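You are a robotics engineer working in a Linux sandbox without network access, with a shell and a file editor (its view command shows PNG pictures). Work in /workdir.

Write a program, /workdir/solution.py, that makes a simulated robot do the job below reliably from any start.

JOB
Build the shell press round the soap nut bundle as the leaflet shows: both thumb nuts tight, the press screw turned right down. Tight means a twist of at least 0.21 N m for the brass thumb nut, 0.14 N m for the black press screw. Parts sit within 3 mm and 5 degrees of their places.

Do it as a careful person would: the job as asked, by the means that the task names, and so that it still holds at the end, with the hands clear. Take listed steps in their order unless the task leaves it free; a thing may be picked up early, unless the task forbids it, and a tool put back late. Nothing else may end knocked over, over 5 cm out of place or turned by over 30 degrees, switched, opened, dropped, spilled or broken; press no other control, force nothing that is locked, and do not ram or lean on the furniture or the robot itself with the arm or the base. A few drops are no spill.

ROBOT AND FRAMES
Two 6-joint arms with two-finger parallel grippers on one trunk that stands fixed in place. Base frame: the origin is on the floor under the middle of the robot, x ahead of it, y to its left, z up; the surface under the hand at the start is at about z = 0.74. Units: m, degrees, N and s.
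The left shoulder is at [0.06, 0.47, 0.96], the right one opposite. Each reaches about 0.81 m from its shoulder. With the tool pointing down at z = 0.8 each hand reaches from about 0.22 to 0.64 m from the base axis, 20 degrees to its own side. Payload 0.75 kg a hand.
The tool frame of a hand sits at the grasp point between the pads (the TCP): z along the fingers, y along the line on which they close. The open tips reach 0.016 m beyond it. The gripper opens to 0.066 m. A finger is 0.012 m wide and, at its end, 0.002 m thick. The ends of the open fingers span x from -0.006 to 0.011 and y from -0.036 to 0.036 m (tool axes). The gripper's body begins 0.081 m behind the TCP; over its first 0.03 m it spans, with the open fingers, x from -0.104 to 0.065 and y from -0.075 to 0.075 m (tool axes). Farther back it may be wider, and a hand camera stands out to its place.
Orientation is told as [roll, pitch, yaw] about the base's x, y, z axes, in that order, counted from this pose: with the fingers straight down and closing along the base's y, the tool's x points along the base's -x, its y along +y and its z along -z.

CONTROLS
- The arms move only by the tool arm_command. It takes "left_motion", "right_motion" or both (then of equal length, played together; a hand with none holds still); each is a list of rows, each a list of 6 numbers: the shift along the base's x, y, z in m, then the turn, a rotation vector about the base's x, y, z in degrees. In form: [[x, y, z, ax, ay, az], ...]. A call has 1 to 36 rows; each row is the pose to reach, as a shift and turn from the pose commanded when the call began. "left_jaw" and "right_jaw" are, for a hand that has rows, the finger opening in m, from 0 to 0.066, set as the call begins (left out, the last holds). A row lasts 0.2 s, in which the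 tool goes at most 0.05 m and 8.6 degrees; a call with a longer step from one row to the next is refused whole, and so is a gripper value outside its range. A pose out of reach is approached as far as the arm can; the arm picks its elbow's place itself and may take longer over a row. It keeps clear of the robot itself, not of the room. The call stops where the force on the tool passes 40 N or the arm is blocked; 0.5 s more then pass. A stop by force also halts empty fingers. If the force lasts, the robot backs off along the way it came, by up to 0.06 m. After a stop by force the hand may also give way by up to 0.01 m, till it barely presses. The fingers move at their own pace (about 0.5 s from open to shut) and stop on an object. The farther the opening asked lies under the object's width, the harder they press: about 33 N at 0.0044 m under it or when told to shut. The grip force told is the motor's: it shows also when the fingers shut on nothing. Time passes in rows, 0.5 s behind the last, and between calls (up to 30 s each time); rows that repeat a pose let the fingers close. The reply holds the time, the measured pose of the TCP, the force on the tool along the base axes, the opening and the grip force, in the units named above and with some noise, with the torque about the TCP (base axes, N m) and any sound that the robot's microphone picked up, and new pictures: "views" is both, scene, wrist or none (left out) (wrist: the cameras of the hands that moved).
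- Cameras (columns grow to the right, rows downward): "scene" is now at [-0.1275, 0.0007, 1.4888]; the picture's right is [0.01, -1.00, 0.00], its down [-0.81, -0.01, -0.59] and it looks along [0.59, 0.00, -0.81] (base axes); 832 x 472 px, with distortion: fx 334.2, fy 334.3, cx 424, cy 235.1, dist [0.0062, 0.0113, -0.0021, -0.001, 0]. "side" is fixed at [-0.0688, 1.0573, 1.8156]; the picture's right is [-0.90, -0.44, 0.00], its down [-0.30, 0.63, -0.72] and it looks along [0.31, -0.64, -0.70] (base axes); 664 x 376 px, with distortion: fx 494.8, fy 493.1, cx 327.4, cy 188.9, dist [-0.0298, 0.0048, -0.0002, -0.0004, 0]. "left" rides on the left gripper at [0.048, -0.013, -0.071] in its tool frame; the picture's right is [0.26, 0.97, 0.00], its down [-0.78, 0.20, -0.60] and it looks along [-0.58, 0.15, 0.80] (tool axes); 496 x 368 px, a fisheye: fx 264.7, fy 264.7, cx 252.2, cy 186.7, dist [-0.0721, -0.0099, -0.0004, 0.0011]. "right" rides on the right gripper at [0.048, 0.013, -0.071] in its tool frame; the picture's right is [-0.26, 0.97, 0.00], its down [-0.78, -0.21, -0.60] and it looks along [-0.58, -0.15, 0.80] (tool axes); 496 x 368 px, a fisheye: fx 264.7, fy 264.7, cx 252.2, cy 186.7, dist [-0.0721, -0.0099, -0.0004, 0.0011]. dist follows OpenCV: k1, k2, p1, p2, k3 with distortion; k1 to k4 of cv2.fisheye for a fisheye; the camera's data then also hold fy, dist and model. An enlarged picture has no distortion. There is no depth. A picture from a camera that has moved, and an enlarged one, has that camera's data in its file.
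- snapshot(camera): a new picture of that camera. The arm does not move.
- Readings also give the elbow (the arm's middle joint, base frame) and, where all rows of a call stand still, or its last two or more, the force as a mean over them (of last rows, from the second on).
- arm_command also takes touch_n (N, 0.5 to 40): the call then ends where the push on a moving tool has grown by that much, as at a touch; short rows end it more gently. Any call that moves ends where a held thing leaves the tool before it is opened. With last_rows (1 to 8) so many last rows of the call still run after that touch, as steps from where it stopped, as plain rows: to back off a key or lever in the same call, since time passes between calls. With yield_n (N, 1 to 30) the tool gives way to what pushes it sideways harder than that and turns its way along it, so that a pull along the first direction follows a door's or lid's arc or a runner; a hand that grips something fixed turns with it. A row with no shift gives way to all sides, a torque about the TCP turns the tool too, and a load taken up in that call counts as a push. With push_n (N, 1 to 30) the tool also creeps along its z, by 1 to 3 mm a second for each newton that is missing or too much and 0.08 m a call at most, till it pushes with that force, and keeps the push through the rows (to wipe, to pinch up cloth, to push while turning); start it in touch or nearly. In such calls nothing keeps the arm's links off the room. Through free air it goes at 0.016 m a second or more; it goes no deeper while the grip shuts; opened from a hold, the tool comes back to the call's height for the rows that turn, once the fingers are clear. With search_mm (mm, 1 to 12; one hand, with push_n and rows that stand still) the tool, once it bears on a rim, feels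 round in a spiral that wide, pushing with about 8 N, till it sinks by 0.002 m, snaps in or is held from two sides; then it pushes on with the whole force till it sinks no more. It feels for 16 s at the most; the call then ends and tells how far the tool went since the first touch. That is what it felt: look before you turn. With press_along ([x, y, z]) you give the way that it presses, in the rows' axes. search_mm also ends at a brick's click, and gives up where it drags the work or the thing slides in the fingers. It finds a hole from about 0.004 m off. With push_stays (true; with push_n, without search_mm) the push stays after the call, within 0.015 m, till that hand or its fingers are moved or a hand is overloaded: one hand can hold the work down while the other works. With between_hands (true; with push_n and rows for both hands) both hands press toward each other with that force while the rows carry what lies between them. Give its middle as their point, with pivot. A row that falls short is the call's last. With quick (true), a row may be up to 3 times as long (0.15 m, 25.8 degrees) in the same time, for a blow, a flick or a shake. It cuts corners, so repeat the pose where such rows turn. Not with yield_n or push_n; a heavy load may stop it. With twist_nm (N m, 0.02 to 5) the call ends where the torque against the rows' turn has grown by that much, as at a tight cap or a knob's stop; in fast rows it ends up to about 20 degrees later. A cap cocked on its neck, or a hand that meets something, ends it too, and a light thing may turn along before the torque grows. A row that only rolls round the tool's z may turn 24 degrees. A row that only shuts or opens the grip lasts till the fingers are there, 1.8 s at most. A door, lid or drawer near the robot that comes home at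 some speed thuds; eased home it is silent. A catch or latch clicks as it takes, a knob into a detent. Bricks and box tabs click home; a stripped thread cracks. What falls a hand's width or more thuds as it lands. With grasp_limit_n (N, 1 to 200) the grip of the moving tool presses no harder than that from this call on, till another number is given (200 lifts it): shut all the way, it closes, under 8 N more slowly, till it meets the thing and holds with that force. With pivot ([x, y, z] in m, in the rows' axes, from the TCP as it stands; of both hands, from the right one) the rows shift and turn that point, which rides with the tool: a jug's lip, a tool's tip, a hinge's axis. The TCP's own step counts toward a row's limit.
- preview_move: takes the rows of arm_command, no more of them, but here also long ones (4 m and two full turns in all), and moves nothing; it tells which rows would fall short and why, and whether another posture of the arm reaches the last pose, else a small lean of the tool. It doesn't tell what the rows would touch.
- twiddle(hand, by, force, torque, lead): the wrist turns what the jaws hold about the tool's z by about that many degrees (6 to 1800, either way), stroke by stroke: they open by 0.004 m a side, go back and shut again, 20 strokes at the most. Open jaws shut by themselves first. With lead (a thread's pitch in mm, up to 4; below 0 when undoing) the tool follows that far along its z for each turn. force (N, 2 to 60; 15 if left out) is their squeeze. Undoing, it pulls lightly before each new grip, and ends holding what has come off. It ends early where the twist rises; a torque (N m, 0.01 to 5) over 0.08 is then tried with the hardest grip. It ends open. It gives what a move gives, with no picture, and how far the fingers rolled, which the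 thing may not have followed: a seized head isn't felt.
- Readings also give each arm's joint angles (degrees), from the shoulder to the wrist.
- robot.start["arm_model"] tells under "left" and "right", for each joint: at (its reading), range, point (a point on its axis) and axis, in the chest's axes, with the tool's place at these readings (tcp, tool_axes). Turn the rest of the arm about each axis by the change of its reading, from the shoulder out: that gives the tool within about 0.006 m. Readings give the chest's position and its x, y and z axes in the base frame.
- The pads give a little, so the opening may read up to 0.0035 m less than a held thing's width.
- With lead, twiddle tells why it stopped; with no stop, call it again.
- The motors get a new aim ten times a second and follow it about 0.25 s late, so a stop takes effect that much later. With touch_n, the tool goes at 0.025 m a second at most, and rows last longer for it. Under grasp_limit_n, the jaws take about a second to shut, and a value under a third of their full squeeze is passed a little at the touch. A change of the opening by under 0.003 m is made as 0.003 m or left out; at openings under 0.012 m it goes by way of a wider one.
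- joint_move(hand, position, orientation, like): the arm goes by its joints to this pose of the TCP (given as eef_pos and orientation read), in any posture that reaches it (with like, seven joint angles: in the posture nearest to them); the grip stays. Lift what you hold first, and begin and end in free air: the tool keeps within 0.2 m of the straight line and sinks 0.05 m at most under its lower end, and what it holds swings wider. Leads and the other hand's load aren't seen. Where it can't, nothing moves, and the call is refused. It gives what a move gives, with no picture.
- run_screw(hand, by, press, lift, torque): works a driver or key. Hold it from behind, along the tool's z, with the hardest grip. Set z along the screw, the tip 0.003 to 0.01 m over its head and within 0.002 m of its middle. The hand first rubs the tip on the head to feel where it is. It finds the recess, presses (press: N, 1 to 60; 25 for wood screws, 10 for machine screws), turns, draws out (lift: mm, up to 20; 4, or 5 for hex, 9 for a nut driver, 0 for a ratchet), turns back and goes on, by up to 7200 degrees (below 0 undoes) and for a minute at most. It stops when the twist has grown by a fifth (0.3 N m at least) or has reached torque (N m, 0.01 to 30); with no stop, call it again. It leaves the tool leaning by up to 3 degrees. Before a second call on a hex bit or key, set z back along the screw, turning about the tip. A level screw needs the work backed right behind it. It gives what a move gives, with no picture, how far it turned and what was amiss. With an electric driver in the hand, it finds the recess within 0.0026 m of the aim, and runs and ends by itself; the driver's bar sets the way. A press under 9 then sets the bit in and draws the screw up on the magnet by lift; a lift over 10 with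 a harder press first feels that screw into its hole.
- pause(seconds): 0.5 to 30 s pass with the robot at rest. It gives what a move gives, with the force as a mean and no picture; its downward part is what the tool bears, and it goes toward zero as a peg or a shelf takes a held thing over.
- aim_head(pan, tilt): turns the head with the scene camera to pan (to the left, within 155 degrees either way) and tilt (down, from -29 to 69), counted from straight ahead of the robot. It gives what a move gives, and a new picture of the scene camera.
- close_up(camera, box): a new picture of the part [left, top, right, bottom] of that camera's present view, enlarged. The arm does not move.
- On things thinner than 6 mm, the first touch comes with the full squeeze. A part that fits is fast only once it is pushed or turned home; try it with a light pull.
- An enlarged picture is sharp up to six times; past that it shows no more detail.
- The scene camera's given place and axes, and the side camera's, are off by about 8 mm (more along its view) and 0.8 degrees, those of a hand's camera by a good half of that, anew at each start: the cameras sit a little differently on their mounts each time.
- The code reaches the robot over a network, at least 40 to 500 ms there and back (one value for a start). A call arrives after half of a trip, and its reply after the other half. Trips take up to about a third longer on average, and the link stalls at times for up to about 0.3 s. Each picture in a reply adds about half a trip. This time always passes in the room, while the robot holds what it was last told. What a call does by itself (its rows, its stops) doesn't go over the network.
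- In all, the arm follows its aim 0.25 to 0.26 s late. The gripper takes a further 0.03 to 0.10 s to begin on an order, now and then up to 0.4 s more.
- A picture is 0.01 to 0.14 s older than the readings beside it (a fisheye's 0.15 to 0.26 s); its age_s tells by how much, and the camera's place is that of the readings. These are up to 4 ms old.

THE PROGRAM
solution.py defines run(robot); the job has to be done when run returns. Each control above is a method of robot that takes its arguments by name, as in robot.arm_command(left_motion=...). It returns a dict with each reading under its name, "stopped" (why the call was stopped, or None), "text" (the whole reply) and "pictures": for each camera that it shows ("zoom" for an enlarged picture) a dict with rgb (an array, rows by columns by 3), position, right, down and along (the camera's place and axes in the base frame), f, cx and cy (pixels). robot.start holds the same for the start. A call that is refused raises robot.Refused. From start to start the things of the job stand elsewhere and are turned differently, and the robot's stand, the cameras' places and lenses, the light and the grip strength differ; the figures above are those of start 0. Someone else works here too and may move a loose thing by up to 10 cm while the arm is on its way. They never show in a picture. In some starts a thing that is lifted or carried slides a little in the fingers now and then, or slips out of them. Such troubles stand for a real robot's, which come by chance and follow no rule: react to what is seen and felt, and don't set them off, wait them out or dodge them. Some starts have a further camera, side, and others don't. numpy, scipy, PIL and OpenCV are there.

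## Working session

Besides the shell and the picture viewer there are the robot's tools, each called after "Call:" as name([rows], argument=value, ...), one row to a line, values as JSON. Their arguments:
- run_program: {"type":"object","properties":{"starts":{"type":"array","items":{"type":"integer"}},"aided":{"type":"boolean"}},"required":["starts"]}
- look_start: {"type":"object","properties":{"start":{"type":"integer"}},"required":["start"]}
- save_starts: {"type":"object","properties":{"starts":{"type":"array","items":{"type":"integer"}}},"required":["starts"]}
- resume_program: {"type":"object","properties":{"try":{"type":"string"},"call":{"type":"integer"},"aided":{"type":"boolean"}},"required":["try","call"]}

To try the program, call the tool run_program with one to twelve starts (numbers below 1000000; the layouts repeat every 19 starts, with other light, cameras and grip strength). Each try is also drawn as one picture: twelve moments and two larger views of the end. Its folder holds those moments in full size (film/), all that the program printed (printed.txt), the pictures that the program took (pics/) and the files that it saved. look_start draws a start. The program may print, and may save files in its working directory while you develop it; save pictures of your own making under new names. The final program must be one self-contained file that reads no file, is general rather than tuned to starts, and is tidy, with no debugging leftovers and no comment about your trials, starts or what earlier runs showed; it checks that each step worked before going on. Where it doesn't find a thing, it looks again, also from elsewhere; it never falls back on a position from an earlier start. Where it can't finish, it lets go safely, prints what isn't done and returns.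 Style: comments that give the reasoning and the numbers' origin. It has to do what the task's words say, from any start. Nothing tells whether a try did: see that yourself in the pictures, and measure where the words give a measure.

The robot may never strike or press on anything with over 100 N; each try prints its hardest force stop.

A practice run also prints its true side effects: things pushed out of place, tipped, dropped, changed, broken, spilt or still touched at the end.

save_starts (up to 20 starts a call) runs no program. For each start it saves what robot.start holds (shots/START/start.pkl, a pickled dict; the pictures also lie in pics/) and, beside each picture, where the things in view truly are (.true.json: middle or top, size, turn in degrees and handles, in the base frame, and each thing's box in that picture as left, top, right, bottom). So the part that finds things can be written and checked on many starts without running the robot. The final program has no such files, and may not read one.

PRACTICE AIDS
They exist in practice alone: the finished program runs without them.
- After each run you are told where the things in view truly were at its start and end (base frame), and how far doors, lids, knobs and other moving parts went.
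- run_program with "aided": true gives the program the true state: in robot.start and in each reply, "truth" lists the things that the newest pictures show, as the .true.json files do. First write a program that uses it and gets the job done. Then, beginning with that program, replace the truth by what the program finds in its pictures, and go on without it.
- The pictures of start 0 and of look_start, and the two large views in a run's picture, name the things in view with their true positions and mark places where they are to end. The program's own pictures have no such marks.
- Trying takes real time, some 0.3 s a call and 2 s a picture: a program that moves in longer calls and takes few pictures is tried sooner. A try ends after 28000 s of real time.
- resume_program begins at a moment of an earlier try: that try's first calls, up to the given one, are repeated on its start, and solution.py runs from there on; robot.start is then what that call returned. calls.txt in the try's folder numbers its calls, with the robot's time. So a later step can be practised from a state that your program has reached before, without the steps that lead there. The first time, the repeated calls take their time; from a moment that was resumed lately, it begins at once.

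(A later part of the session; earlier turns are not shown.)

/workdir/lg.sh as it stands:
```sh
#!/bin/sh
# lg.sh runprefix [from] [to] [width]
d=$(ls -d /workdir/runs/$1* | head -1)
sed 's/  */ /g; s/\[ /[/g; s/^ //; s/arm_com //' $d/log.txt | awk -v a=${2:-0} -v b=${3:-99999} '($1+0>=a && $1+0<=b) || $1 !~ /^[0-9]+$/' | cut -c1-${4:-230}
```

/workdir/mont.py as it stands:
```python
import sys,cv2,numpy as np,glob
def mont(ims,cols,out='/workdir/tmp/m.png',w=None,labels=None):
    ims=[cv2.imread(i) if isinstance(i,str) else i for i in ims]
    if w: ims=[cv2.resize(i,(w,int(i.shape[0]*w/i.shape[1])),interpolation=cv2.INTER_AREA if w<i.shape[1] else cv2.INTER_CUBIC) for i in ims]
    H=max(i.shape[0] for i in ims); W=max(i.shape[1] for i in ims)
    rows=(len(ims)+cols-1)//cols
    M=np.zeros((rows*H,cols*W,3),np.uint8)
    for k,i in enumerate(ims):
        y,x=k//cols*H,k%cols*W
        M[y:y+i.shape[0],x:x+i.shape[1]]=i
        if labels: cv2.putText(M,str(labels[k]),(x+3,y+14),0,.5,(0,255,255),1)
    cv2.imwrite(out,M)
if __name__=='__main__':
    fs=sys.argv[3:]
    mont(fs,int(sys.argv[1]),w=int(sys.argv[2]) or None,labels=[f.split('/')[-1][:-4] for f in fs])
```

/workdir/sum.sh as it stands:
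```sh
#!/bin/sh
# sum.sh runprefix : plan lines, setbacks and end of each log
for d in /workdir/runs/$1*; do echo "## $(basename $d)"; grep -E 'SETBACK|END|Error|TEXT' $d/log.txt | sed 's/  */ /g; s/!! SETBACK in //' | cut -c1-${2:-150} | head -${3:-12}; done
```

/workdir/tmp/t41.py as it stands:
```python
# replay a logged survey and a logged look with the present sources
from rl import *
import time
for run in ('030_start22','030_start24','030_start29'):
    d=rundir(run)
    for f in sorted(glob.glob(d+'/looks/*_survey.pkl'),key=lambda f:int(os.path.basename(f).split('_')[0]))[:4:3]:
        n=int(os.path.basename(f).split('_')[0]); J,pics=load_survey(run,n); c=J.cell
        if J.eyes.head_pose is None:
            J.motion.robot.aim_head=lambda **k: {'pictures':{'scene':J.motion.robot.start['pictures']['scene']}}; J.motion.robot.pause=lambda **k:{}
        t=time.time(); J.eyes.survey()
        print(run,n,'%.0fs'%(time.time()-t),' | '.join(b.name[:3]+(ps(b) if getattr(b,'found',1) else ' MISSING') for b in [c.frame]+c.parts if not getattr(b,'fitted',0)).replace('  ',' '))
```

```bash
cd /workdir && export OMP_NUM_THREADS=1; PYTHONPATH=/workdir:$PYTHONPATH python3 tmp/t41.py 2>&1 | cut -c1-420
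```

```text
030_start22 11 11s fra[502.69 -8.69 745.98] t0.0 y10.0 | cup[650.65 -39.22 747.51] t0.0 | sie[552.3 221.32 747.84] t0.0 | bas[592.13 122.26 747.85] t0.0 | bun[445.87 135.09 747.82] t0.0 | ram[410.87 225.89 747.95] t0.0 | bri[ 398.05 -170.61 747.71] t0.0 y128.3 | nut[ 554.75 -151.1  747.96] t0.0 | nut[ 511.84 -284.31 747.85] t0.0 | scr[ 613.06 -212.46 747.92] t0.0 y30.9
030_start22 91 1s fra[344.62 -26.12 742.43] t3.4 y70.2 | cup[647.55 -39.19 747.72] t0.0 | sie[548.24 220.8 747.91] t0.0 | bas[588.22 121.89 748.22] t0.0 | bun[445.06 134.59 745.65] t2.0 | ram[407.03 224.83 747.87] t0.0 | bri[ 390.91 -176.94 747.74] t0.0 y144.2 | nut[ 552.57 -151.49 747.91] t0.0 | nut[ 510.18 -284.96 747.84] t0.0 | scr[ 611.1 -212.47 747.95] t0.0 y30.2
030_start24 11 11s fra[547.17 10.35 747.77] t0.0 y89.4 | cup[652.63 158.7 747.39] t0.0 | sie[604.74 250.22 748.03] t0.0 | bas[513.73 160.93 747.93] t0.0 | bun[525.87 299.19 747.7 ] t0.0 | ram[689.22 311.66 740.97] t22.4 | bri[ 385.61 -163.14 743.56] t9.3 y7.1 | nut[ 522.71 -112.35 747.92] t0.0 | nut[ 411.26 -229.21 747.83] t0.0 | scr[ 595.12 -145.03 747.93] t0.0 y0.2
030_start24 103 1s fra[334.72 -21.54 741.98] t3.7 y91.6 | cup[651.72 158.5 747.2 ] t0.0 | sie[603.71 250.04 747.96] t0.0 | bas[512.64 160.75 747.87] t0.0 | bun[524.67 298.97 747.76] t0.0 | ram[688.99 311.68 740.32] t22.3 | bri[ 380.52 -161.94 749.51] t8.3 y6.7 | nut[ 521.58 -112.56 747.89] t0.0 | nut[ 410.17 -229.42 747.82] t0.0 | scr[ 594.04 -145.25 747.88] t0.0 y0.3
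030_start29 11 12s fra[ 578.55 -115.57 742.89] t0.0 y159.9 | cup[606.05 88.16 747.38] t0.0 | sie[613.55 186.54 748.28] t0.0 | bas[500.63 72.03 747.87] t0.0 | bun[382.05 156.81 747.71] t0.0 | ram[427.48 66.56 747.95] t0.0 | bri[ 386.9 -233.37 747.82] t0.0 y72.3 | nut[ 588.98 -333.24 747.85] t0.0 | nut[ 534.09 -233.45 747.87] t0.0 | scr[ 606.71 -276.  747.9 ] t0.0 y31.0
030_start29 105 5s fra[267.95 -41.48 739.33] t0.0 y90.1 | cup[601.69 90.06 747.31] t0.0 | sie[609.71 188.48 748.04] t0.0 | bas[496.31 74.31 747.79] t0.0 | bun[378.  159.55 747.69] t0.0 | ram[423.24 69.08 747.86] t0.0 | bri[ 344.58 -241.59 741.64] t6.3 y110.3 | nut[ 583.36 -331.25 747.68] t0.0 | nut[ 528.83 -231.28 747.74] t0.0 | scr[ 601.36 -274.13 747.68] t0.0 y30.8
```

```bash
cd /workdir && grep -m1 SURVEY runs/030_start29/log.txt | cut -c1-90; grep -m1 SURVEY runs/030_start22/log.txt | cut -c1-90; grep -m1 TRUTH runs/030_start29/log.txt | cut -c1-90
```

```text
 11   10 SURVEY fra[ 578.6 -115.6  742.9] t0.0 y159.9 | cup[606.1  88.2 747.4] t0.0 | sie[
 11    9 SURVEY fra[502.7  -8.7 746. ] t0.0 y10.0 | cup[650.7 -39.2 747.5] t0.0 | sie[552.
 11   10   TRUTH fra[ 574 -113  823] y-20 t0 | cup[607  89 770] y-51 t0 | sie[616 188 756]
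```

Call:
run_program(starts=[28,30,31,32,33,34,35,36,37,19,20,26], aided=true)

```text
start 28: the program ran to its end; ended at 1359 s after 756 calls; force stops 0; side effects: none; picture: runs/039_start28/film.png
truly, at the start (base frame, m): red press frame middle [0.545, 0.02, 0.823], turned -90.0 degrees; drip cup middle [0.658, 0.099, 0.77], turned 179.0 degrees; black sieve plate middle [0.639, 0.318, 0.756], turned 44.0 degrees; press basket middle [0.632, 0.174, 0.772], turned -79.0 degrees; brown soap nut bundle middle [0.487, 0.226, 0.763], turned -64.0 degrees; wooden ram middle [0.402, 0.17, 0.763], turned 178.0 degrees; red press bridge middle [0.445, -0.18, 0.765], turned -90.0 degrees; brass thumb nut middle [0.497, -0.147, 0.755], turned -150.0 degrees; brass thumb nut middle [0.508, -0.251, 0.755], turned 87.0 degrees; black press screw middle [0.578, -0.166, 0.773], turned 52.0 degrees; teal parts board middle [0.53, 0.02, 0.755], turned -90.0 degrees
truly, at the end (base frame, m): red press frame middle [0.262, -0.039, 0.815], turned -90.0 degrees; drip cup middle [0.262, -0.04, 0.778], turned 88.0 degrees; black sieve plate middle [0.262, -0.04, 0.802], turned -28.0 degrees; press basket middle [0.263, -0.041, 0.828], turned -89.0 degrees; brown soap nut bundle middle [0.262, -0.042, 0.819], turned -100.0 degrees; wooden ram middle [0.263, -0.041, 0.849], turned 158.0 degrees; red press bridge middle [0.261, -0.04, 0.876], turned -90.0 degrees; brass thumb nut middle [0.262, 0.027, 0.888], turned -135.0 degrees; brass thumb nut middle [0.262, -0.105, 0.888], turned 113.0 degrees; black press screw middle [0.261, -0.04, 0.89], turned 85.0 degrees; teal t-shirt middle [0.51, 0.593, 0.772], its own corners (two of the hem, then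 the upper outer ends) [[0.515, 0.514, 0.741], [0.507, 0.586, 0.741], [0.609, 0.643, 0.741], [0.434, 0.538, 0.741]], the middle of its top edge [0.533, 0.677, 0.745], 20% lying open
fitted 9 real 3054 s

start 30: the program ran to its end; ended at 1767 s after 827 calls; force stops 0; side effects: none; picture: runs/039_start30/film.png
truly, at the start (base frame, m): red press frame middle [0.551, -0.022, 0.823], turned -18.0 degrees; drip cup middle [0.601, 0.121, 0.77], turned -93.0 degrees; black sieve plate middle [0.621, 0.232, 0.756], turned 100.0 degrees; press basket middle [0.52, 0.157, 0.772], turned 0.0 degrees; brown soap nut bundle middle [0.516, 0.216, 0.763], turned -93.0 degrees; wooden ram middle [0.431, 0.149, 0.763], turned -77.0 degrees; red press bridge middle [0.4, -0.172, 0.762], turned 95.0 degrees; brass thumb nut middle [0.555, -0.156, 0.755], turned 48.0 degrees; brass thumb nut middle [0.508, -0.291, 0.755], turned 56.0 degrees; black press screw middle [0.591, -0.229, 0.773], turned -93.0 degrees; teal parts board middle [0.522, -0.024, 0.755], turned -93.0 degrees; teal t-shirt middle [0.511, 0.543, 0.772], its own corners (two of the hem, then the upper outer ends) [[0.515, 0.464, 0.741], [0.507, 0.536, 0.741], [0.609, 0.592, 0.741], [0.434, 0.488, 0.741]], the middle of its top edge [0.534, 0.627, 0.745], 20% lying open
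truly, at the end (base frame, m): red press frame middle [0.268, -0.038, 0.815], turned -89.0 degrees; drip cup middle [0.268, -0.039, 0.778], turned -102.0 degrees; black sieve plate middle [0.268, -0.039, 0.802], turned 91.0 degrees; press basket middle [0.269, -0.039, 0.828], turned -28.0 degrees; brown soap nut bundle middle [0.269, -0.04, 0.819], turned -128.0 degrees; wooden ram middle [0.269, -0.039, 0.849], turned -115.0 degrees; red press bridge middle [0.268, -0.038, 0.876], turned 91.0 degrees; brass thumb nut middle [0.269, -0.104, 0.888], turned 57.0 degrees; brass thumb nut middle [0.267, 0.028, 0.888], turned 73.0 degrees; black press screw middle [0.268, -0.038, 0.89], turned -72.0 degrees; teal t-shirt middle [0.511, 0.543, 0.772], its own corners (two of the hem, then the upper outer ends) [[0.515, 0.464, 0.741], [0.507, 0.536, 0.741], [0.609, 0.592, 0.741], [0.434, 0.488, 0.741]], the middle of its top edge [0.534, 0.627, 0.745], 20% lying open
fitted 9 real 3846 s

start 31: the program ran to its end; ended at 1451 s after 696 calls; force stops 0; side effects: none; picture: runs/039_start31/film.png
truly, at the start (base frame, m): red press frame middle [0.503, -0.123, 0.823], turned 4.0 degrees; drip cup middle [0.635, 0.125, 0.77], turned -173.0 degrees; black sieve plate middle [0.592, 0.211, 0.756], turned -38.0 degrees; press basket middle [0.65, -0.155, 0.772], turned -91.0 degrees; brown soap nut bundle middle [0.493, 0.078, 0.763], turned -1.0 degrees; wooden ram middle [0.386, 0.16, 0.761], turned -175.0 degrees; red press bridge middle [0.445, -0.38, 0.754], turned 119.0 degrees; brass thumb nut middle [0.549, -0.24, 0.755], turned 73.0 degrees; brass thumb nut middle [0.595, -0.344, 0.755], turned 95.0 degrees; black press screw middle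 [0.613, -0.276, 0.773], turned -91.0 degrees; teal parts board middle [0.535, -0.075, 0.755], turned -91.0 degrees
truly, at the end (base frame, m): red press frame middle [0.266, -0.043, 0.815], turned -87.0 degrees; drip cup middle [0.266, -0.043, 0.778], turned -180.0 degrees; black sieve plate middle [0.266, -0.043, 0.802], turned -73.0 degrees; press basket middle [0.266, -0.043, 0.828], turned 55.0 degrees; brown soap nut bundle middle [0.267, -0.043, 0.819], turned -41.0 degrees; wooden ram middle [0.266, -0.044, 0.849], turned -161.0 degrees; red press bridge middle [0.266, -0.044, 0.876], turned -87.0 degrees; brass thumb nut middle [0.262, 0.023, 0.888], turned 109.0 degrees; brass thumb nut middle [0.27, -0.109, 0.888], turned 86.0 degrees; black press screw middle [0.266, -0.044, 0.89], turned -76.0 degrees; teal t-shirt middle [0.511, 0.493, 0.772], its own corners (two of the hem, then the upper outer ends) [[0.515, 0.414, 0.741], [0.507, 0.486, 0.741], [0.609, 0.542, 0.741], [0.434, 0.438, 0.741]], the middle of its top edge [0.534, 0.577, 0.745], 20% lying open
fitted 9 real 3245 s

start 32: the program ran to its end; ended at 1581 s after 699 calls; force stops 0; side effects: none; picture: runs/039_start32/film.png
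truly, at the start (base frame, m): red press frame middle [0.577, 0.034, 0.823], turned -166.0 degrees; drip cup middle [0.639, 0.17, 0.77], turned -63.0 degrees; black sieve plate middle [0.6, 0.26, 0.756], turned -90.0 degrees; press basket middle [0.51, 0.17, 0.772], turned -90.0 degrees; brown soap nut bundle middle [0.518, 0.285, 0.763], turned -96.0 degrees; wooden ram middle [0.419, 0.251, 0.763], turned -2.0 degrees; red press bridge middle [0.393, -0.189, 0.755], turned 80.0 degrees; brass thumb nut middle [0.551, -0.11, 0.755], turned -104.0 degrees; brass thumb nut middle [0.489, -0.159, 0.755], turned -54.0 degrees; black press screw middle [0.61, -0.18, 0.773], turned -90.0 degrees; teal parts board middle [0.53, 0.02, 0.755], turned -90.0 degrees; teal t-shirt middle [0.511, 0.593, 0.772], its own corners (two of the hem, then the upper outer ends) [[0.515, 0.514, 0.741], [0.507, 0.586, 0.741], [0.609, 0.642, 0.741], [0.434, 0.538, 0.741]], the middle of its top edge [0.534, 0.677, 0.745], 20% lying open
truly, at the end (base frame, m): red press frame middle [0.279, -0.041, 0.815], turned -92.0 degrees; drip cup middle [0.28, -0.042, 0.778], turned 66.0 degrees; black sieve plate middle [0.279, -0.041, 0.802], turned -112.0 degrees; press basket middle [0.28, -0.041, 0.828], turned -121.0 degrees; brown soap nut bundle middle [0.279, -0.041, 0.819], turned -149.0 degrees; wooden ram middle [0.28, -0.041, 0.849], turned -35.0 degrees; red press bridge middle [0.279, -0.042, 0.876], turned 88.0 degrees; brass thumb nut middle [0.277, -0.107, 0.888], turned -118.0 degrees; brass thumb nut middle [0.282, 0.025, 0.888], turned -36.0 degrees; black press screw middle [0.279, -0.042, 0.89], turned -67.0 degrees; teal t-shirt middle [0.511, 0.593, 0.772], its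 own corners (two of the hem, then the upper outer ends) [[0.515, 0.514, 0.741], [0.507, 0.586, 0.741], [0.609, 0.642, 0.741], [0.434, 0.538, 0.741]], the middle of its top edge [0.534, 0.677, 0.745], 20% lying open
fitted 9 real 3538 s

start 33: the program ran to its end; ended at 1425 s after 744 calls; force stops 0; side effects: none; picture: runs/039_start33/film.png
truly, at the start (base frame, m): red press frame middle [0.575, -0.048, 0.823], turned -10.0 degrees; drip cup middle [0.658, 0.124, 0.77], turned 179.0 degrees; black sieve plate middle [0.531, 0.274, 0.756], turned -53.0 degrees; press basket middle [0.505, -0.194, 0.772], turned -3.0 degrees; brown soap nut bundle middle [0.514, 0.198, 0.763], turned -179.0 degrees; wooden ram middle [0.501, 0.1, 0.763], turned 159.0 degrees; red press bridge middle [0.439, -0.255, 0.765], turned -174.0 degrees; brass thumb nut middle [0.585, -0.152, 0.755], turned -37.0 degrees; brass thumb nut middle [0.549, -0.3, 0.755], turned 176.0 degrees; black press screw middle [0.612, -0.225, 0.773], turned -91.0 degrees; teal parts board middle [0.535, -0.024, 0.755], turned -91.0 degrees
truly, at the end (base frame, m): red press frame middle [0.263, -0.043, 0.815], turned -86.0 degrees; drip cup middle [0.264, -0.043, 0.778], turned -39.0 degrees; black sieve plate middle [0.264, -0.043, 0.802], turned -103.0 degrees; press basket middle [0.264, -0.043, 0.828], turned 15.0 degrees; brown soap nut bundle middle [0.264, -0.042, 0.819], turned 128.0 degrees; wooden ram middle [0.264, -0.043, 0.849], turned 122.0 degrees; red press bridge middle [0.264, -0.043, 0.876], turned -86.0 degrees; brass thumb nut middle [0.267, -0.109, 0.888], turned -3.0 degrees; brass thumb nut middle [0.259, 0.023, 0.888], turned -155.0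 degrees; black press screw middle [0.264, -0.043, 0.89], turned -83.0 degrees; teal t-shirt middle [0.511, 0.543, 0.772], its own corners (two of the hem, then the upper outer ends) [[0.515, 0.464, 0.741], [0.507, 0.536, 0.741], [0.609, 0.592, 0.741], [0.434, 0.488, 0.741]], the middle of its top edge [0.534, 0.627, 0.745], 20% lying open
fitted 9 real 3289 s

start 34: the program ran to its end; ended at 1080 s after 549 calls; force stops 0; side effects: none; picture: runs/039_start34/film.png
truly, at the start (base frame, m): red press frame middle [0.517, -0.136, 0.823], turned -94.0 degrees; drip cup middle [0.629, -0.061, 0.77], turned -165.0 degrees; black sieve plate middle [0.601, 0.147, 0.756], turned 97.0 degrees; press basket middle [0.621, -0.209, 0.772], turned -93.0 degrees; brown soap nut bundle middle [0.5, 0.106, 0.763], turned -94.0 degrees; wooden ram middle [0.398, 0.107, 0.763], turned -70.0 degrees; red press bridge middle [0.369, -0.326, 0.761], turned 50.0 degrees; brass thumb nut middle [0.55, -0.264, 0.755], turned -21.0 degrees; brass thumb nut middle [0.547, -0.409, 0.755], turned -110.0 degrees; black press screw middle [0.583, -0.335, 0.773], turned 77.0 degrees; teal parts board middle [0.502, -0.135, 0.755], turned -94.0 degrees
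truly, at the end (base frame, m): red press frame middle [0.263, -0.05, 0.815], turned -89.0 degrees; drip cup middle [0.262, -0.05, 0.778], turned 127.0 degrees; black sieve plate middle [0.261, -0.05, 0.802], turned 59.0 degrees; press basket middle [0.261, -0.05, 0.828], turned -170.0 degrees; brown soap nut bundle middle [0.26, -0.051, 0.819], turned -125.0 degrees; wooden ram middle [0.26, -0.05, 0.849], turned -99.0 degrees; red press bridge middle [0.262, -0.05, 0.876], turned 91.0 degrees; brass thumb nut middle [0.264, -0.116, 0.888], turned -41.0 degrees; brass thumb nut middle [0.261, 0.016, 0.888], turned -34.0 degrees; black press screw middle [0.262, -0.05, 0.89], turned -2.0 degrees; teal t-shirt middle [0.511, 0.443, 0.772], its own corners (two of the hem, then the upper outer ends) [[0.515, 0.364, 0.741], [0.507, 0.436, 0.741], [0.609, 0.492, 0.741], [0.434, 0.388, 0.741]], the middle of its top edge [0.534, 0.527, 0.745], 20% lying open
fitted 9 real 2327 s

start 35: the program ran to its end; ended at 1302 s after 623 calls; force stops 0; side effects: none; picture: runs/039_start35/film.png
truly, at the start (base frame, m): red press frame middle [0.543, -0.031, 0.823], turned -88.0 degrees; drip cup middle [0.518, 0.101, 0.77], turned 92.0 degrees; black sieve plate middle [0.591, 0.211, 0.756], turned -88.0 degrees; press basket middle [0.648, -0.022, 0.772], turned 163.0 degrees; brown soap nut bundle middle [0.501, 0.208, 0.763], turned -88.0 degrees; wooden ram middle [0.437, 0.205, 0.763], turned -62.0 degrees; red press bridge middle [0.397, -0.273, 0.755], turned 131.0 degrees; brass thumb nut middle [0.545, -0.2, 0.755], turned 112.0 degrees; brass thumb nut middle [0.583, -0.307, 0.755], turned -151.0 degrees; black press screw middle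 [0.614, -0.229, 0.773], turned -88.0 degrees; teal parts board middle [0.528, -0.031, 0.755], turned -88.0 degrees
truly, at the end (base frame, m): red press frame middle [0.273, -0.039, 0.815], turned -89.0 degrees; drip cup middle [0.274, -0.038, 0.778], turned 142.0 degrees; black sieve plate middle [0.273, -0.039, 0.802], turned -120.0 degrees; press basket middle [0.273, -0.039, 0.828], turned -106.0 degrees; brown soap nut bundle middle [0.273, -0.037, 0.819], turned -128.0 degrees; wooden ram middle [0.273, -0.039, 0.849], turned -91.0 degrees; red press bridge middle [0.273, -0.039, 0.876], turned -89.0 degrees; brass thumb nut middle [0.274, -0.105, 0.888], turned 150.0 degrees; brass thumb nut middle [0.272, 0.027, 0.888], turned -124.0 degrees; black press screw middle [0.273, -0.039, 0.89], turned -52.0 degrees; teal t-shirt middle [0.511, 0.543, 0.772], its own corners (two of the hem, then the upper outer ends) [[0.515, 0.464, 0.741], [0.507, 0.536, 0.741], [0.609, 0.592, 0.741], [0.434, 0.488, 0.741]], the middle of its top edge [0.534, 0.627, 0.745], 20% lying open
fitted 9 real 2982 s

start 36: the program ran to its end; ended at 1493 s after 745 calls; force stops 0; side effects: none; picture: runs/039_start36/film.png
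truly, at the start (base frame, m): red press frame middle [0.508, 0.062, 0.823], turned 125.0 degrees; drip cup middle [0.595, 0.21, 0.77], turned -92.0 degrees; black sieve plate middle [0.598, 0.317, 0.756], turned 125.0 degrees; press basket middle [0.505, 0.213, 0.772], turned -92.0 degrees; brown soap nut bundle middle [0.509, 0.303, 0.763], turned -92.0 degrees; wooden ram middle [0.401, 0.296, 0.763], turned -151.0 degrees; red press bridge middle [0.403, -0.144, 0.763], turned 106.0 degrees; brass thumb nut middle [0.539, -0.106, 0.755], turned 161.0 degrees; brass thumb nut middle [0.504, -0.216, 0.755], turned -92.0 degrees; black press screw middle [0.592, -0.141, 0.773], turned -92.0 degrees; teal parts board middle [0.52, 0.062, 0.755], turned -92.0 degrees
truly, at the end (base frame, m): red press frame middle [0.274, -0.005, 0.815], turned 92.0 degrees; drip cup middle [0.275, -0.005, 0.778], turned -91.0 degrees; black sieve plate middle [0.274, -0.005, 0.802], turned 96.0 degrees; press basket middle [0.274, -0.005, 0.828], turned -122.0 degrees; brown soap nut bundle middle [0.274, -0.004, 0.819], turned -142.0 degrees; wooden ram middle [0.274, -0.005, 0.849], turned 174.0 degrees; red press bridge middle [0.274, -0.005, 0.876], turned 92.0 degrees; brass thumb nut middle [0.272, 0.061, 0.888], turned -171.0 degrees; brass thumb nut middle [0.276, -0.071, 0.888], turned -80.0 degrees; black press screw middle [0.274, -0.005, 0.89], turned -61.0 degrees; teal t-shirt middle [0.51, 0.643, 0.772], its own corners (two of the hem, then the upper outer ends) [[0.515, 0.564, 0.741], [0.507, 0.636, 0.741], [0.609, 0.693, 0.741], [0.434, 0.588, 0.741]], the middle of its top edge [0.533, 0.727, 0.745], 20% lying open
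fitted 9 real 3386 s

start 37: the program ran to its end; ended at 880 s after 496 calls; force stops 1, the hardest at 46 N; side effects: none; picture: runs/039_start37/film.png
truly, at the start (base frame, m): red press frame middle [0.531, -0.025, 0.823], turned -95.0 degrees; drip cup middle [0.621, -0.111, 0.77], turned -179.0 degrees; black sieve plate middle [0.586, 0.208, 0.756], turned 4.0 degrees; press basket middle [0.616, 0.1, 0.772], turned 86.0 degrees; brown soap nut bundle middle [0.479, 0.135, 0.763], turned 174.0 degrees; wooden ram middle [0.419, 0.159, 0.763], turned 11.0 degrees; red press bridge middle [0.342, -0.228, 0.754], turned -61.0 degrees; brass thumb nut middle [0.496, -0.182, 0.755], turned -95.0 degrees; brass thumb nut middle [0.5, -0.329, 0.752], turned 51.0 degrees; black press screw middle [0.559, -0.235, 0.773], turned 28.0 degrees; teal parts board middle [0.516, -0.024, 0.755], turned -95.0 degrees
truly, at the end (base frame, m): red press frame middle [0.258, -0.043, 0.815], turned -92.0 degrees; drip cup middle [0.258, -0.043, 0.778], turned -41.0 degrees; black sieve plate middle [0.257, -0.043, 0.802], turned -38.0 degrees; press basket middle [0.257, -0.043, 0.828], turned 68.0 degrees; brown soap nut bundle middle [0.256, -0.043, 0.819], turned 134.0 degrees; wooden ram middle [0.257, -0.043, 0.849], turned -21.0 degrees; red press bridge middle [0.257, -0.044, 0.876], turned -92.0 degrees; brass thumb nut middle [0.26, 0.023, 0.893], turned 34.0 degrees; brass thumb nut middle [0.396, 0.012, 0.755], turned -127.0 degrees; black press screw middle [0.558, -0.235, 0.773], turned 28.0 degrees; teal t-shirt middle [0.511, 0.543, 0.772], its own corners (two of the hem, then the upper outer ends) [[0.515, 0.464, 0.741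], [0.507, 0.536, 0.741], [0.609, 0.592, 0.741], [0.434, 0.488, 0.741]], the middle of its top edge [0.534, 0.627, 0.745], 20% lying open
The press is not finished: a move ended early: stopped in row 6 (left hand): the force on the tool passed its limit at 46 N (the readings are from after the stop); the commanded pose is now the measured one. Still to fit: nut, nut, screw.
fitted 6 real 1786 s

start 19: the program ran to its end; ended at 1741 s after 1161 calls; force stops 0; side effects: none; picture: runs/039_start19/film.png
truly, at the start (base frame, m): red press frame middle [0.507, -0.031, 0.823], turned -78.0 degrees; drip cup middle [0.596, 0.12, 0.77], turned -92.0 degrees; black sieve plate middle [0.599, 0.269, 0.756], turned 139.0 degrees; press basket middle [0.506, 0.124, 0.772], turned -92.0 degrees; brown soap nut bundle middle [0.525, 0.282, 0.76], turned 97.0 degrees; wooden ram middle [0.499, 0.196, 0.763], turned 120.0 degrees; red press bridge middle [0.44, -0.285, 0.761], turned 76.0 degrees; brass thumb nut middle [0.544, -0.175, 0.755], turned -169.0 degrees; brass thumb nut middle [0.517, -0.289, 0.755], turned 112.0 degrees; black press screw middle [0.591, -0.23, 0.773], turned -92.0 degrees; teal parts board middle [0.519, -0.027, 0.755], turned -92.0 degrees; shell press leaflet middle [0.796, -0.102, 0.873], turned -92.0 degrees
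truly, at the end (base frame, m): red press frame middle [0.261, -0.035, 0.815], turned -89.0 degrees; drip cup middle [0.261, -0.035, 0.778], turned -112.0 degrees; black sieve plate middle [0.261, -0.036, 0.802], turned 99.0 degrees; press basket middle [0.261, -0.036, 0.828], turned -101.0 degrees; brown soap nut bundle middle [0.261, -0.035, 0.819], turned -37.0 degrees; wooden ram middle [0.261, -0.036, 0.849], turned 81.0 degrees; red press bridge middle [0.436, 0.009, 0.755], turned -90.0 degrees; brass thumb nut middle [0.544, -0.175, 0.755], turned -169.0 degrees; brass thumb nut middle [0.516, -0.289, 0.755], turned 112.0 degrees; black press screw middle [0.591, -0.23, 0.773], turned -92.0 degrees; teal t-shirt middle [0.51, 0.543, 0.772], its own corners (two of the hem, then the upper outer ends) [[0.515, 0.464, 0.741], [0.507, 0.536, 0.741], [0.609, 0.593, 0.741], [0.434, 0.488, 0.741]], the middle of its top edge [0.533, 0.627, 0.745], 20% lying open
The press is not finished: the bridge does not go into its place. Still to fit: bridge, nut, nut, screw.
fitted 5 real 3633 s

start 20: the program ran to its end; ended at 586 s after 357 calls; force stops 0; side effects: none; picture: runs/039_start20/film.png
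truly, at the start (base frame, m): red press frame middle [0.527, 0.073, 0.823], turned 164.0 degrees; drip cup middle [0.644, 0.196, 0.77], turned -79.0 degrees; black sieve plate middle [0.563, 0.323, 0.756], turned -97.0 degrees; press basket middle [0.518, 0.187, 0.772], turned -91.0 degrees; brown soap nut bundle middle [0.502, 0.257, 0.763], turned 74.0 degrees; wooden ram middle [0.434, 0.198, 0.763], turned 96.0 degrees; red press bridge middle [0.413, -0.135, 0.761], turned 75.0 degrees; brass thumb nut middle [0.53, -0.109, 0.755], turned -118.0 degrees; brass thumb nut middle [0.573, -0.24, 0.755], turned 105.0 degrees; black press screw middle [0.609, -0.166, 0.773], turned -91.0 degrees; teal parts board middle [0.534, 0.036, 0.755], turned -91.0 degrees
truly, at the end (base frame, m): red press frame middle [0.264, -0.035, 0.815], turned -94.0 degrees; drip cup middle [0.264, -0.035, 0.778], turned 86.0 degrees; black sieve plate middle [0.265, -0.035, 0.802], turned -152.0 degrees; press basket middle [0.264, -0.036, 0.828], turned -127.0 degrees; brown soap nut bundle middle [0.266, -0.035, 0.819], turned 20.0 degrees; wooden ram middle [0.264, -0.035, 0.849], turned 72.0 degrees; red press bridge middle [0.411, -0.136, 0.761], turned 75.0 degrees; brass thumb nut middle [0.529, -0.11, 0.755], turned -118.0 degrees; brass thumb nut middle [0.572, -0.241, 0.755], turned 105.0 degrees; black press screw middle [0.607, -0.166, 0.773], turned -91.0 degrees; teal t-shirt middle [0.511, 0.593, 0.772], its own corners (two of the hem, then the upper outer ends) [[0.515, 0.514, 0.741], [0.507, 0.586, 0.741], [0.609, 0.642, 0.741], [0.434, 0.538, 0.741]], the middle of its top edge [0.534, 0.677, 0.745], 20% lying open
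The press is not finished: no arm can bring the bridge to its place. Still to fit: bridge, nut, nut, screw.
EXC RuntimeError: dev limit
fitted 5 real 1252 s

start 26: the program ran to its end; ended at 910 s after 503 calls; force stops 0; side effects: none; picture: runs/039_start26/film.png
truly, at the start (base frame, m): red press frame middle [0.511, 0.004, 0.823], turned -25.0 degrees; drip cup middle [0.621, 0.169, 0.77], turned 84.0 degrees; black sieve plate middle [0.629, 0.307, 0.756], turned 168.0 degrees; press basket middle [0.512, 0.236, 0.772], turned 118.0 degrees; brown soap nut bundle middle [0.545, 0.335, 0.759], turned -57.0 degrees; wooden ram middle [0.409, 0.242, 0.763], turned -18.0 degrees; red press bridge middle [0.445, -0.18, 0.765], turned -90.0 degrees; brass thumb nut middle [0.525, -0.14, 0.755], turned -90.0 degrees; brass thumb nut middle [0.549, -0.225, 0.755], turned 115.0 degrees; black press screw middle [0.61, -0.18, 0.773], turned -90.0 degrees; teal parts board middle [0.53, 0.02, 0.755], turned -90.0 degrees
truly, at the end (base frame, m): red press frame middle [0.264, -0.025, 0.815], turned -85.0 degrees; drip cup middle [0.264, -0.025, 0.778], turned 99.0 degrees; black sieve plate middle [0.264, -0.026, 0.802], turned 102.0 degrees; press basket middle [0.264, -0.026, 0.828], turned 82.0 degrees; brown soap nut bundle middle [0.265, -0.025, 0.819], turned 134.0 degrees; wooden ram middle [0.265, -0.026, 0.849], turned -43.0 degrees; red press bridge middle [0.265, -0.025, 0.876], turned -85.0 degrees; brass thumb nut middle [0.259, 0.04, 0.889], turned -160.0 degrees; brass thumb nut middle [0.545, -0.223, 0.755], turned 116.0 degrees; black press screw middle [0.605, -0.178, 0.773], turned -89.0 degrees; teal t-shirt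 middle [0.511, 0.593, 0.772], its own corners (two of the hem, then the upper outer ends) [[0.515, 0.514, 0.741], [0.507, 0.586, 0.741], [0.609, 0.642, 0.741], [0.434, 0.538, 0.741]], the middle of its top edge [0.534, 0.677, 0.745], 20% lying open
The press is not finished: the nut does not run on its thread. Still to fit: nut, nut, screw.
fitted 6 real 1768 s
```

```bash
cd /workdir; cp -r src tmp/src_039; ./sum.sh 039 130 14
```

```text
## 039_start19
263 427 insert : the bridge does not go into its place
578 871 insert : the bridge does not go into its place
657 992 insert : the bridge does not go into its place
741 1115 insert : the bridge does not go into its place
823 1236 insert : the bridge does not go into its place
901 1350 insert : the bridge does not go into its place
978 1465 insert : the bridge does not go into its place
1058 1583 insert : the bridge does not go into its place
1138 1701 insert : the bridge does not go into its place
1161 1741 END fitted 5 real 3633 s cpu 189
## 039_start20
 63 113 send : a move ended early: stopped in row 6 (right hand): the held thing left the tool; the commanded pose is now the meas
 93 167 send : a move ended early: stopped in row 5 (right hand): the held thing left the tool; the commanded pose is now the meas
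122 219 send : a move ended early: stopped in row 6 (right hand): the held thing left the tool; the commanded pose is now the meas
259 457 look : the bundle is not where it was
318 550 plan : no arm can bring the bridge to its place
328 564 plan : no arm can bring the bridge to its place
332 564 plan : no arm can bring the bridge to its place
336 564 plan : no arm can bring the bridge to its place
340 564 plan : no arm can bring the bridge to its place
344 564 plan : no arm can bring the bridge to its place
348 564 plan : no arm can bring the bridge to its place
352 564 plan : no arm can bring the bridge to its place
356 564 plan : no arm can bring the bridge to its place
 if _BAD[0] > 12 or _T[0] > 3000: raise RuntimeError('dev limit')
## 039_start26
 60 102 send : a move ended early: stopped in row 5 (right hand): the held thing left the tool; the commanded pose is now the meas
329 537 run_down : the nut does not run on its thread
348 564 send : a move ended early: stopped in row 7 (left hand): the held thing left the tool; the commanded pose is now the measu
370 622 look : the nut is not where it was
397 685 TEXT {} left hand out of reach, approached as far as the arm can: row 2 (row 2: joint 2 at its end (1 is at the shoulder);
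397 685 send : a move ended early: left hand out of reach, approached as far as the arm can
417 742 look : the nut is not where it was
446 808 pick : the nut is not in the left hand
456 821 plan : no arm can bring the nut to its place
460 821 plan : no arm can bring the nut to its place
493 898 run_down : the nut does not run on its thread
503 909 END fitted 6 real 1768 s cpu 200
## 039_start28
278 464 insert : the bridge does not go into its place
418 678 insert : the bridge does not go into its place
756 1358 END fitted 9 real 3054 s cpu 137
## 039_start30
 36 68 send : a move ended early: stopped in row 6 (left hand): the held thing left the tool; the commanded pose is now the measur
 93 178 send : a move ended early: stopped in row 4 (right hand): the held thing left the tool; the commanded pose is now the meas
244 448 look : the bundle is not where it was
480 962 screw_on : the nut is not right down
827 1767 END fitted 9 real 3846 s cpu 175
## 039_start31
270 490 pick : the bundle is not in the right hand
696 1451 END fitted 9 real 3245 s cpu 173
## 039_start32
155 307 look : the sieve is not where it was
383 779 screw_on : the nut is not right down
699 1581 END fitted 9 real 3538 s cpu 151
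## 039_start33
 63 110 send : a move ended early: stopped in row 6 (right hand): the held thing left the tool; the commanded pose is now the meas
210 357 look : the basket is not where it was
439 748 send : a move ended early: stopped in row 4 (left hand): the held thing left the tool; the commanded pose is now the measu
744 1425 END fitted 9 real 3289 s cpu 155
## 039_start34
549 1080 END fitted 9 real 2327 s cpu 123
## 039_start35
623 1302 END fitted 9 real 2982 s cpu 120
## 039_start36
 34 63 send : a move ended early: stopped in row 5 (right hand): the held thing left the tool; the commanded pose is now the measu
225 394 look : the basket is not where it was
745 1493 END fitted 9 real 3386 s cpu 167
## 039_start37
126 234 look : the basket is not where it was
320 564 run_down : the nut does not run on its thread
338 596 send : a move ended early: stopped in row 6 (left hand): the held thing left the tool; the commanded pose is now the measu
378 664 look : the nut is not where it was
391 688 look : the nut is not where it was
403 712 look : the nut is not where it was
415 735 look : the nut is not where it was
427 758 look : the nut is not where it was
439 781 look : the nut is not where it was
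474 839 send : a move ended early: stopped in row 6 (left hand): the force on the tool passed its limit at 46 N (the readings are 
496 880 END fitted 6 real 1786 s cpu 166
```

```bash
cd /workdir && ./lg.sh 039_start19 222 264 215 | grep -v '^[a-zA-Z]'
```

```text
222 362 r [261. -34.3 906.2] o29.8 F[0 -1 -2] w[-4 83 -26] bri[0.4 -0.4 17.6] 
223 364 r [260.8 -34.7 892.6] o29.8 F[0 2 8] w[-4 81 -26] bri[-0. -0.2 4. ] 
224 366 r [260.9 -34.4 912.7] o29.8 F[2 4 -7] w[-4 86 -26] bri[0.1 -0.3 24.1] 
224 366 settled [-0.2 -0.3 0.8] rot [-0.2 -0. -0.2]
225 368 r [260.7 -34.9 904.4] o29.8 F[2 1 -3] w[-4 83 -26] bri[-0.2 -0.1 15.8] 
226 370 r [261.2 -34.8 892.8] o29.8 F[0 0 7] w[-4 81 -26] bri[-0.1 -0.6 4.2] 
227 372 r [261.1 -34.2 912.8] o29.8 F[0 3 -7] w[-4 85 -27] bri[0.4 -0.4 24.3] 
227 372 settled [0.4 0.3 0.8] rot [0. -0. 0.]
229 372 LOOK r d[-0. -0.5 1. 0.2 0.1 0.1] sup 0.84/175 | bridge sup 0.96/206 d[0.1 0. 0.1 0. 0.7 -0.2] TRUE[261 -33 896] y91 t1
230 374 r [260.4 -32.9 914.9] o29.8 F[4 10 -4] w[-4 85 -27] bri[2. -0. 26.2] 
231 375 r [260.8 -33.4 915. ] o29.8 F[2 6 -4] w[-4 84 -27] bri[1.5 -0.5 26.4] 
231 375 settled [-0.4 0.2 -2.4] rot [0.2 -0.2 0.2]
232 377 r [261.1 -33. 914.2] o29.8 F[-1 -1 15] w[-4 83 -27] bri[2.1 -0.9 25.5] 
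233 379 r [259.4 -35.6 915.7] o29.8 F[-1 0 -6] w[-4 84 -27] bri[-0.7 0.9 27. ] 
234 380 r [260.4 -34.8 916.7] o29.8 F[0 3 -4] w[-4 84 -27] bri[0.1 -0.1 28. ] 
235 382 r [259.6 -35.2 915.3] o29.8 F[0 0 -2] w[-4 84 -26] bri[-0.3 0.7 26.7] 
235 382 settled [0.3 -0.4 -1.6] rot [0.2 -0.1 0.1]
236 384 r [260.3 -35. 902.6] o29.8 F[0 0 -2] w[-4 82 -26] bri[-0. 0.1 13.9] 
237 386 r [260.5 -35.7 893.2] o29.8 F[-3 -2 10] w[-4 81 -26] bri[-0.8 -0.1 4.5] 
238 388 r [260.1 -35.8 908.4] o29.8 F[1 3 -8] w[-4 84 -26] bri[-1.1 0.3 19.8] 
239 389 r [261.6 -35.2 913. ] o29.8 F[4 7 -3] w[-4 84 -26] bri[-0.4 -1.2 24.3] 
239 389 settled [-0.3 -0.3 0.7] rot [-0.1 -0.2 -0.2]
240 391 r [261. -35.5 904.1] o29.8 F[0 1 -1] w[-4 82 -27] bri[-0.5 -0.7 15.4] 
241 393 r [261.1 -35.4 893.2] o29.8 F[1 0 10] w[-4 80 -27] bri[-0.4 -0.8 4.5] 
242 395 r [261.1 -35.3 912. ] o29.8 F[0 2 -8] w[-4 84 -27] bri[-0.5 -0.7 23.3] 
243 397 r [260.3 -33.8 914.5] o29.8 F[3 6 -4] w[-4 84 -27] bri[1.1 0.1 25.8] 
243 397 settled [0.1 -0.2 -0.8] rot [0.1 -0.1 0.1]
245 397 LOOK r d[0. 0. 0.4 0.1 0.1 -0. ] sup 0.88/164 | bridge sup 0.97/204 d[0.1 0. 0. -0.1 0.5 -0.1] TRUE[261 -32 897] y91 t1
246 400 r [260.4 -33. 914.1] o29.8 F[0 0 14] w[-4 83 -26] bri[1.8 -0. 25.3] 
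247 401 r [259. -35. 916.] o29.8 F[0 -1 -6] w[-4 84 -26] bri[-0.4 1.6 27.3] 
248 403 r [259.5 -35.2 915.6] o29.8 F[2 5 -4] w[-4 84 -27] bri[-0.6 1. 26.9] 
248 403 settled [-0.2 0.5 -1.9] rot [0.2 -0.1 0.2]
249 405 r [260.7 -35.2 904.5] o29.8 F[1 0 -2] w[-4 82 -26] bri[-0.5 -0.3 15.8] 
250 407 r [260.9 -34.9 893.1] o29.8 F[-2 -3 9] w[-4 80 -26] bri[-0.2 -0.5 4.4] 
251 409 r [261.2 -34.5 909.3] o29.8 F[1 1 -7] w[-4 84 -26] bri[-0. -0.6 20.6] 
252 410 r [262. -33. 914.6] o29.8 F[3 9 -2] w[-4 84 -26] bri[1.6 -1.4 25.9] 
253 412 r [261.2 -34.1 913.5] o29.8 F[3 7 -2] w[-4 84 -27] bri[0.4 -0.7 24.8] 
253 412 settled [-0.1 0.4 0.2] rot [-0.1 0. 0. ]
254 414 r [261.1 -34.2 905.9] o29.8 F[0 1 -3] w[-4 82 -26] bri[0.5 -0.7 17.2] 
255 416 r [260.9 -35. 893.1] o29.8 F[1 1 9] w[-4 80 -26] bri[-0.3 -0.4 4.3] 
256 418 r [260.5 -35.7 912.3] o29.8 F[1 2 -7] w[-4 84 -26] bri[-1.1 0.1 23.6] 
257 419 r [260.5 -34.5 913.9] o29.8 F[3 7 -4] w[-4 84 -26] bri[0.1 -0. 25.2] 
258 421 r [260.2 -32.8 916.1] o29.8 F[3 5 -3] w[-4 84 -26] bri[1.9 0.3 27.4] 
259 423 r [259.5 -34.3 914.6] o29.8 F[3 6 -4] w[-4 84 -26] bri[0.4 1. 25.9] 
259 423 settled [0.2 0. -0.9] rot [0.1 0. 0. ]
261 423 LOOK r d[0.2 0.1 0.3 -0.1 -0. 0. ] sup 0.85/163 | bridge sup 0.97/205 d[0.1 0. 0. -0.1 0.6 -0.1] TRUE[260 -33 898] y91 t1
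262 426 r [260.1 -34.5 905.7] o29.8 F[0 0 -2] w[-4 81 -26] bri[-0.1 0.5 16.9] 
263 427 r [260.5 -34.4 893.2] o29.8 F[0 0 11] w[-4 79 -26] bri[0.1 0.1 4.5] 
263 427 !! SETBACK in insert : the bridge does not go into its place
263 427 == recover
264 429 r [260.4 -34.5 893.2] o29.8 F[3 5 -5] w[-4 79 -26] bri[0. 0.2 4.5] 
```

```bash
cd /workdir && ./lg.sh 039_start26 288 330 215 | grep -v '^[a-zA-Z]'
```

```text
288 458 LOOK r d[-0.2 0.4 0.3 -0. 0.1 -0. ] sup 0.86/428 | nut sup 0.96/82 d[-0.1 -0. -0. 0.4 -0.9 0. ] TRUE[258 40 901] y-57 t0
289 460 r [262.1 28.3 916. ] o26.5 F[-4 -9 -2] w[-1 86 3] nut[0.4 2. 13.6] 
290 462 r [263. 28.6 915.4] o26.5 F[0 3 2] w[-1 86 3] nut[0.8 1. 12.9] 
291 464 r [263.4 27.6 912.4] o26.5 F[0 5 0] w[-1 85 3] nut[-0.4 0.8 10. ] 
291 464 settled [0.7 0.4 2.2] rot [0. -0. 0.]
292 465 r [263.8 28.6 909.8] o26.5 F[-3 -6 3] w[-1 85 3] nut[0.7 0.3 7.4] 
292 465 == release right
293 466 r [263.7 28.5 911.8] o26.5 F[-2 -5 -2] w[-1 85 3] nut[0.6 0.3 9.4] 
294 468 r [264.2 28.9 911.8] o41.4 F[1 5 0] w[-1 85 3] 
295 470 r [264.7 29.7 943.1] o41.4 F[0 0 -3] w[-1 91 3] 
295 470 == check_placed right nut
297 470 LOOK r d[0.3 0.2 0.5 -0. -0. -0.1] sup 0.83/495 | nut sup 0.93/92 d[-0.3 0. -1.1 0.8 0.7 0.2] [263.4 28.5 890.1] t1.2 seat[0.2 0.4 8.3] t1.2 TRUE[259 40 895] y-56 t0
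297 470 == screw_on nut
297 470 == hover nut
298 476 r [262.2 -492.4 1068.5] o41.4 F[4 0 2] w[-1 92 -7] 
299 477 r [252.3 -497.7 1064.2] o41.4 F[2 0 1] w[-1 92 -7] 
300 482 l [264.2 30.6 930.4] o43.5 F[0 -1 2] w[0 74 2] 
301 482 l [264.2 30.7 930.2] o43.5 F[1 -1 1] w[0 74 2] 
302 485 l [262.6 30.9 927.6] o43.5 F[-2 6 -1] w[0 78 159] 
304 485 LOOK l d[-0.7 -0.4 2.9 -0.3 0.2 -2.2] sup 0.72/291 | nut sup 0.96/93 d[-0.5 -0.2 0.8 -1.5 -0.6 0.3] [262.9 28.3 890.9] t0.4 seat[-0. 1. 9.] t0.4 TRUE[259 40 895] y-56 t0
305 487 l [263.5 28.8 913.5] o43.5 F[0 -1 2] w[0 74 159] 
305 487 settled [0.1 -0.3 -0.5] rot [1.9 1.1 0.2]
306 489 l [263.2 29.6 912.1] o27.0 F[-2 4 3] w[0 74 158] tw0.00 g16 
307 494 l [262.2 29.5 909.7] o27.2 F[-1 3 0] w[0 73 -160] tw0.05 g16 
308 495 l [262.2 29.6 910. ] o27.2 F[-1 1 -2] w[1 73 -161] tw-0.05 g16 
309 499 l [260.8 29.8 912.4] o44.1 F[-1 5 0] w[0 74 160] 
311 499 LOOK l d[0.1 -0.1 1.4 -0.1 -0.2 -0.2] sup 0.81/281 | nut sup 0.94/93 d[0.2 -0.2 0. -0.1 -0.1 -0. ] [263.2 28.2 890.9] t0.6 seat[-0.2 0.4 9. ] t0.6 TRUE[259 40 894] y-13 t0
312 502 l [263.3 28.8 910.1] o44.1 F[3 -7 -1] w[0 72 160] 
313 503 l [263.4 29.8 911.6] o44.1 F[0 -1 0] w[0 71 159] 
313 503 settled [-0.8 -0.2 1.4] rot [0.6 0.2 -0.2]
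314 505 l [263.3 30.5 910.7] o27.2 F[1 0 1] w[0 71 159] tw0.00 g16 
315 511 l [261.8 30. 909.8] o27.2 F[-1 3 0] w[0 70 -160] tw0.04 g16 
316 512 l [261.9 30. 909.9] o27.2 F[1 0 -1] w[1 70 -161] tw-0.03 g16 
317 516 l [260.5 29.9 914.2] o43.3 F[-1 3 0] w[1 71 159] 
319 516 LOOK l d[-0.8 0.2 0.9 0.1 0. 0.9] sup 0.72/306 | nut sup 0.98/92 d[-1. 0.5 -0.9 0.4 -0.1 0.2] [262.2 28.7 890.1] t0.2 seat[0.4 0.6 8.2] t0.2 TRUE[259 40 893] y29 t0
320 519 l [262.5 29.2 917.5] o43.3 F[-1 1 -1] w[0 71 160] 
321 520 l [262.3 30.1 912.1] o43.3 F[0 0 2] w[0 70 160] 
321 520 settled [-0.4 -0.2 -0. ] rot [-0.2 -0.2 0.2]
322 522 l [262.4 31.3 908.7] o27.0 F[0 -1 5] w[0 70 160] tw-0.03 g16 
323 528 l [260.5 30.1 907.6] o27.0 F[0 2 0] w[0 69 -160] tw0.04 g16 
324 529 l [260.8 30. 907.7] o27.0 F[0 -1 0] w[1 69 -161] tw-0.00 g16 
325 533 l [258.8 30.5 909.8] o44.0 F[-2 3 -1] w[0 70 160] 
327 533 LOOK l d[-0.9 -0.1 1.6 -0.3 0.1 -0.5] sup 0.72/257 | nut sup 0.95/93 d[-1. 0.1 -0.2 1. 1.5 1. ] [261.1 28.8 889.9] t1.6 seat[0.5 0.8 8.1] t1.6 TRUE[259 40 892] y70 t0
328 535 l [261.1 30.3 910.4] o44.0 F[-2 6 -1] w[0 70 160] 
328 535 settled [-0.6 0.1 1.5] rot [0.2 0.2 -0. ]
329 537 l [261.4 29.8 910.6] o27.2 F[1 -1 3] w[0 71 160] tw0.04 g16 
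329 537 !! SETBACK in run_down : the nut does not run on its thread
329 537 == recover
330 538 l [261.4 29.8 910.7] o27.2 F[-1 1 -2] w[0 71 160] tw0.03 g16 
```

```bash
cd /workdir && python3 mont.py 1 900 runs/039_start19/looks/229.jpg runs/039_start26/looks/304.jpg runs/039_start26/looks/327.jpg; ./lg.sh 039_start19 196 221 215 | grep -E "LOOK|==|PLAN" | grep -v '^[a-zA-Z]'; grep MOUNT runs/039_start19/log.txt runs/039_start26/log.txt runs/039_start28/log.txt runs/039_start37/log.txt | cut -c1-100
```

```text
200 328 LOOK r d[0.5 -6.1 -4.3 -0.3 -0.7 -0.5] sup 0.69/500 | bridge sup 0.99/361 d[-1.4 -0.8 0.4 0.3 1.7 0.4] [439.2 -296.7 751.5] t9.2 y74.6 TRUE[440 -286 761] y76 t9
203 330 LOOK r d[-0.1 -0.9 -0.2 -0.1 -0.2 -0.2] sup 0.60/407 | bridge sup 0.99/227 d[0. -0.7 -0.5 -0.4 -2. -0.4] [439.2 -297.4 751. ] t8.8 y74.5 TRUE[440 -286 761] y76 t9
206 336 == insert right
210 342 LOOK r d[-0.7 2.5 3.1 0.1 0.9 0.7] sup 0.69/183 | bridge sup 0.97/204 d[-0.2 -0.4 0. -0.3 -0.1 0.2] TRUE[266 -29 912] y92 t1
215 349 LOOK r d[0.4 -0.5 4.2 0.2 0.5 0.1] sup 0.87/157 | bridge sup 0.98/204 d[-0. 0. -0. -0.1 -0.1 -0. ] TRUE[261 -34 901] y91 t1
runs/039_start19/log.txt:  4    6 MOUNT left [-3.8 -1.1  5.3  0.2 -0.1 -0.5]
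runs/039_start19/log.txt:  5    6 MOUNT right [-0.7 -1.9 10.4  0.1  0.4  0.3]
runs/039_start26/log.txt:  4    6 MOUNT left [-0.  -7.3  3.1 -0.2  0.4  0.3]
runs/039_start26/log.txt:  5    6 MOUNT right [-2.7 -0.3 -2.1 -0.2  0.3  0.5]
runs/039_start28/log.txt:  4    6 MOUNT left [ 4.3 -3.3 -2.2 -0.1 -0.1 -0.4]
runs/039_start28/log.txt:  5    6 MOUNT right [ 4.4 -0.1 -2.8  0.3  0.1  0.1]
runs/039_start37/log.txt:  4    6 MOUNT left [ 0.1  5.9 -2.1 -0.1 -0.3 -0.5]
runs/039_start37/log.txt:  5    6 MOUNT right [-4.7 -6.8  7.  -0.3  0.3  0.5]
```

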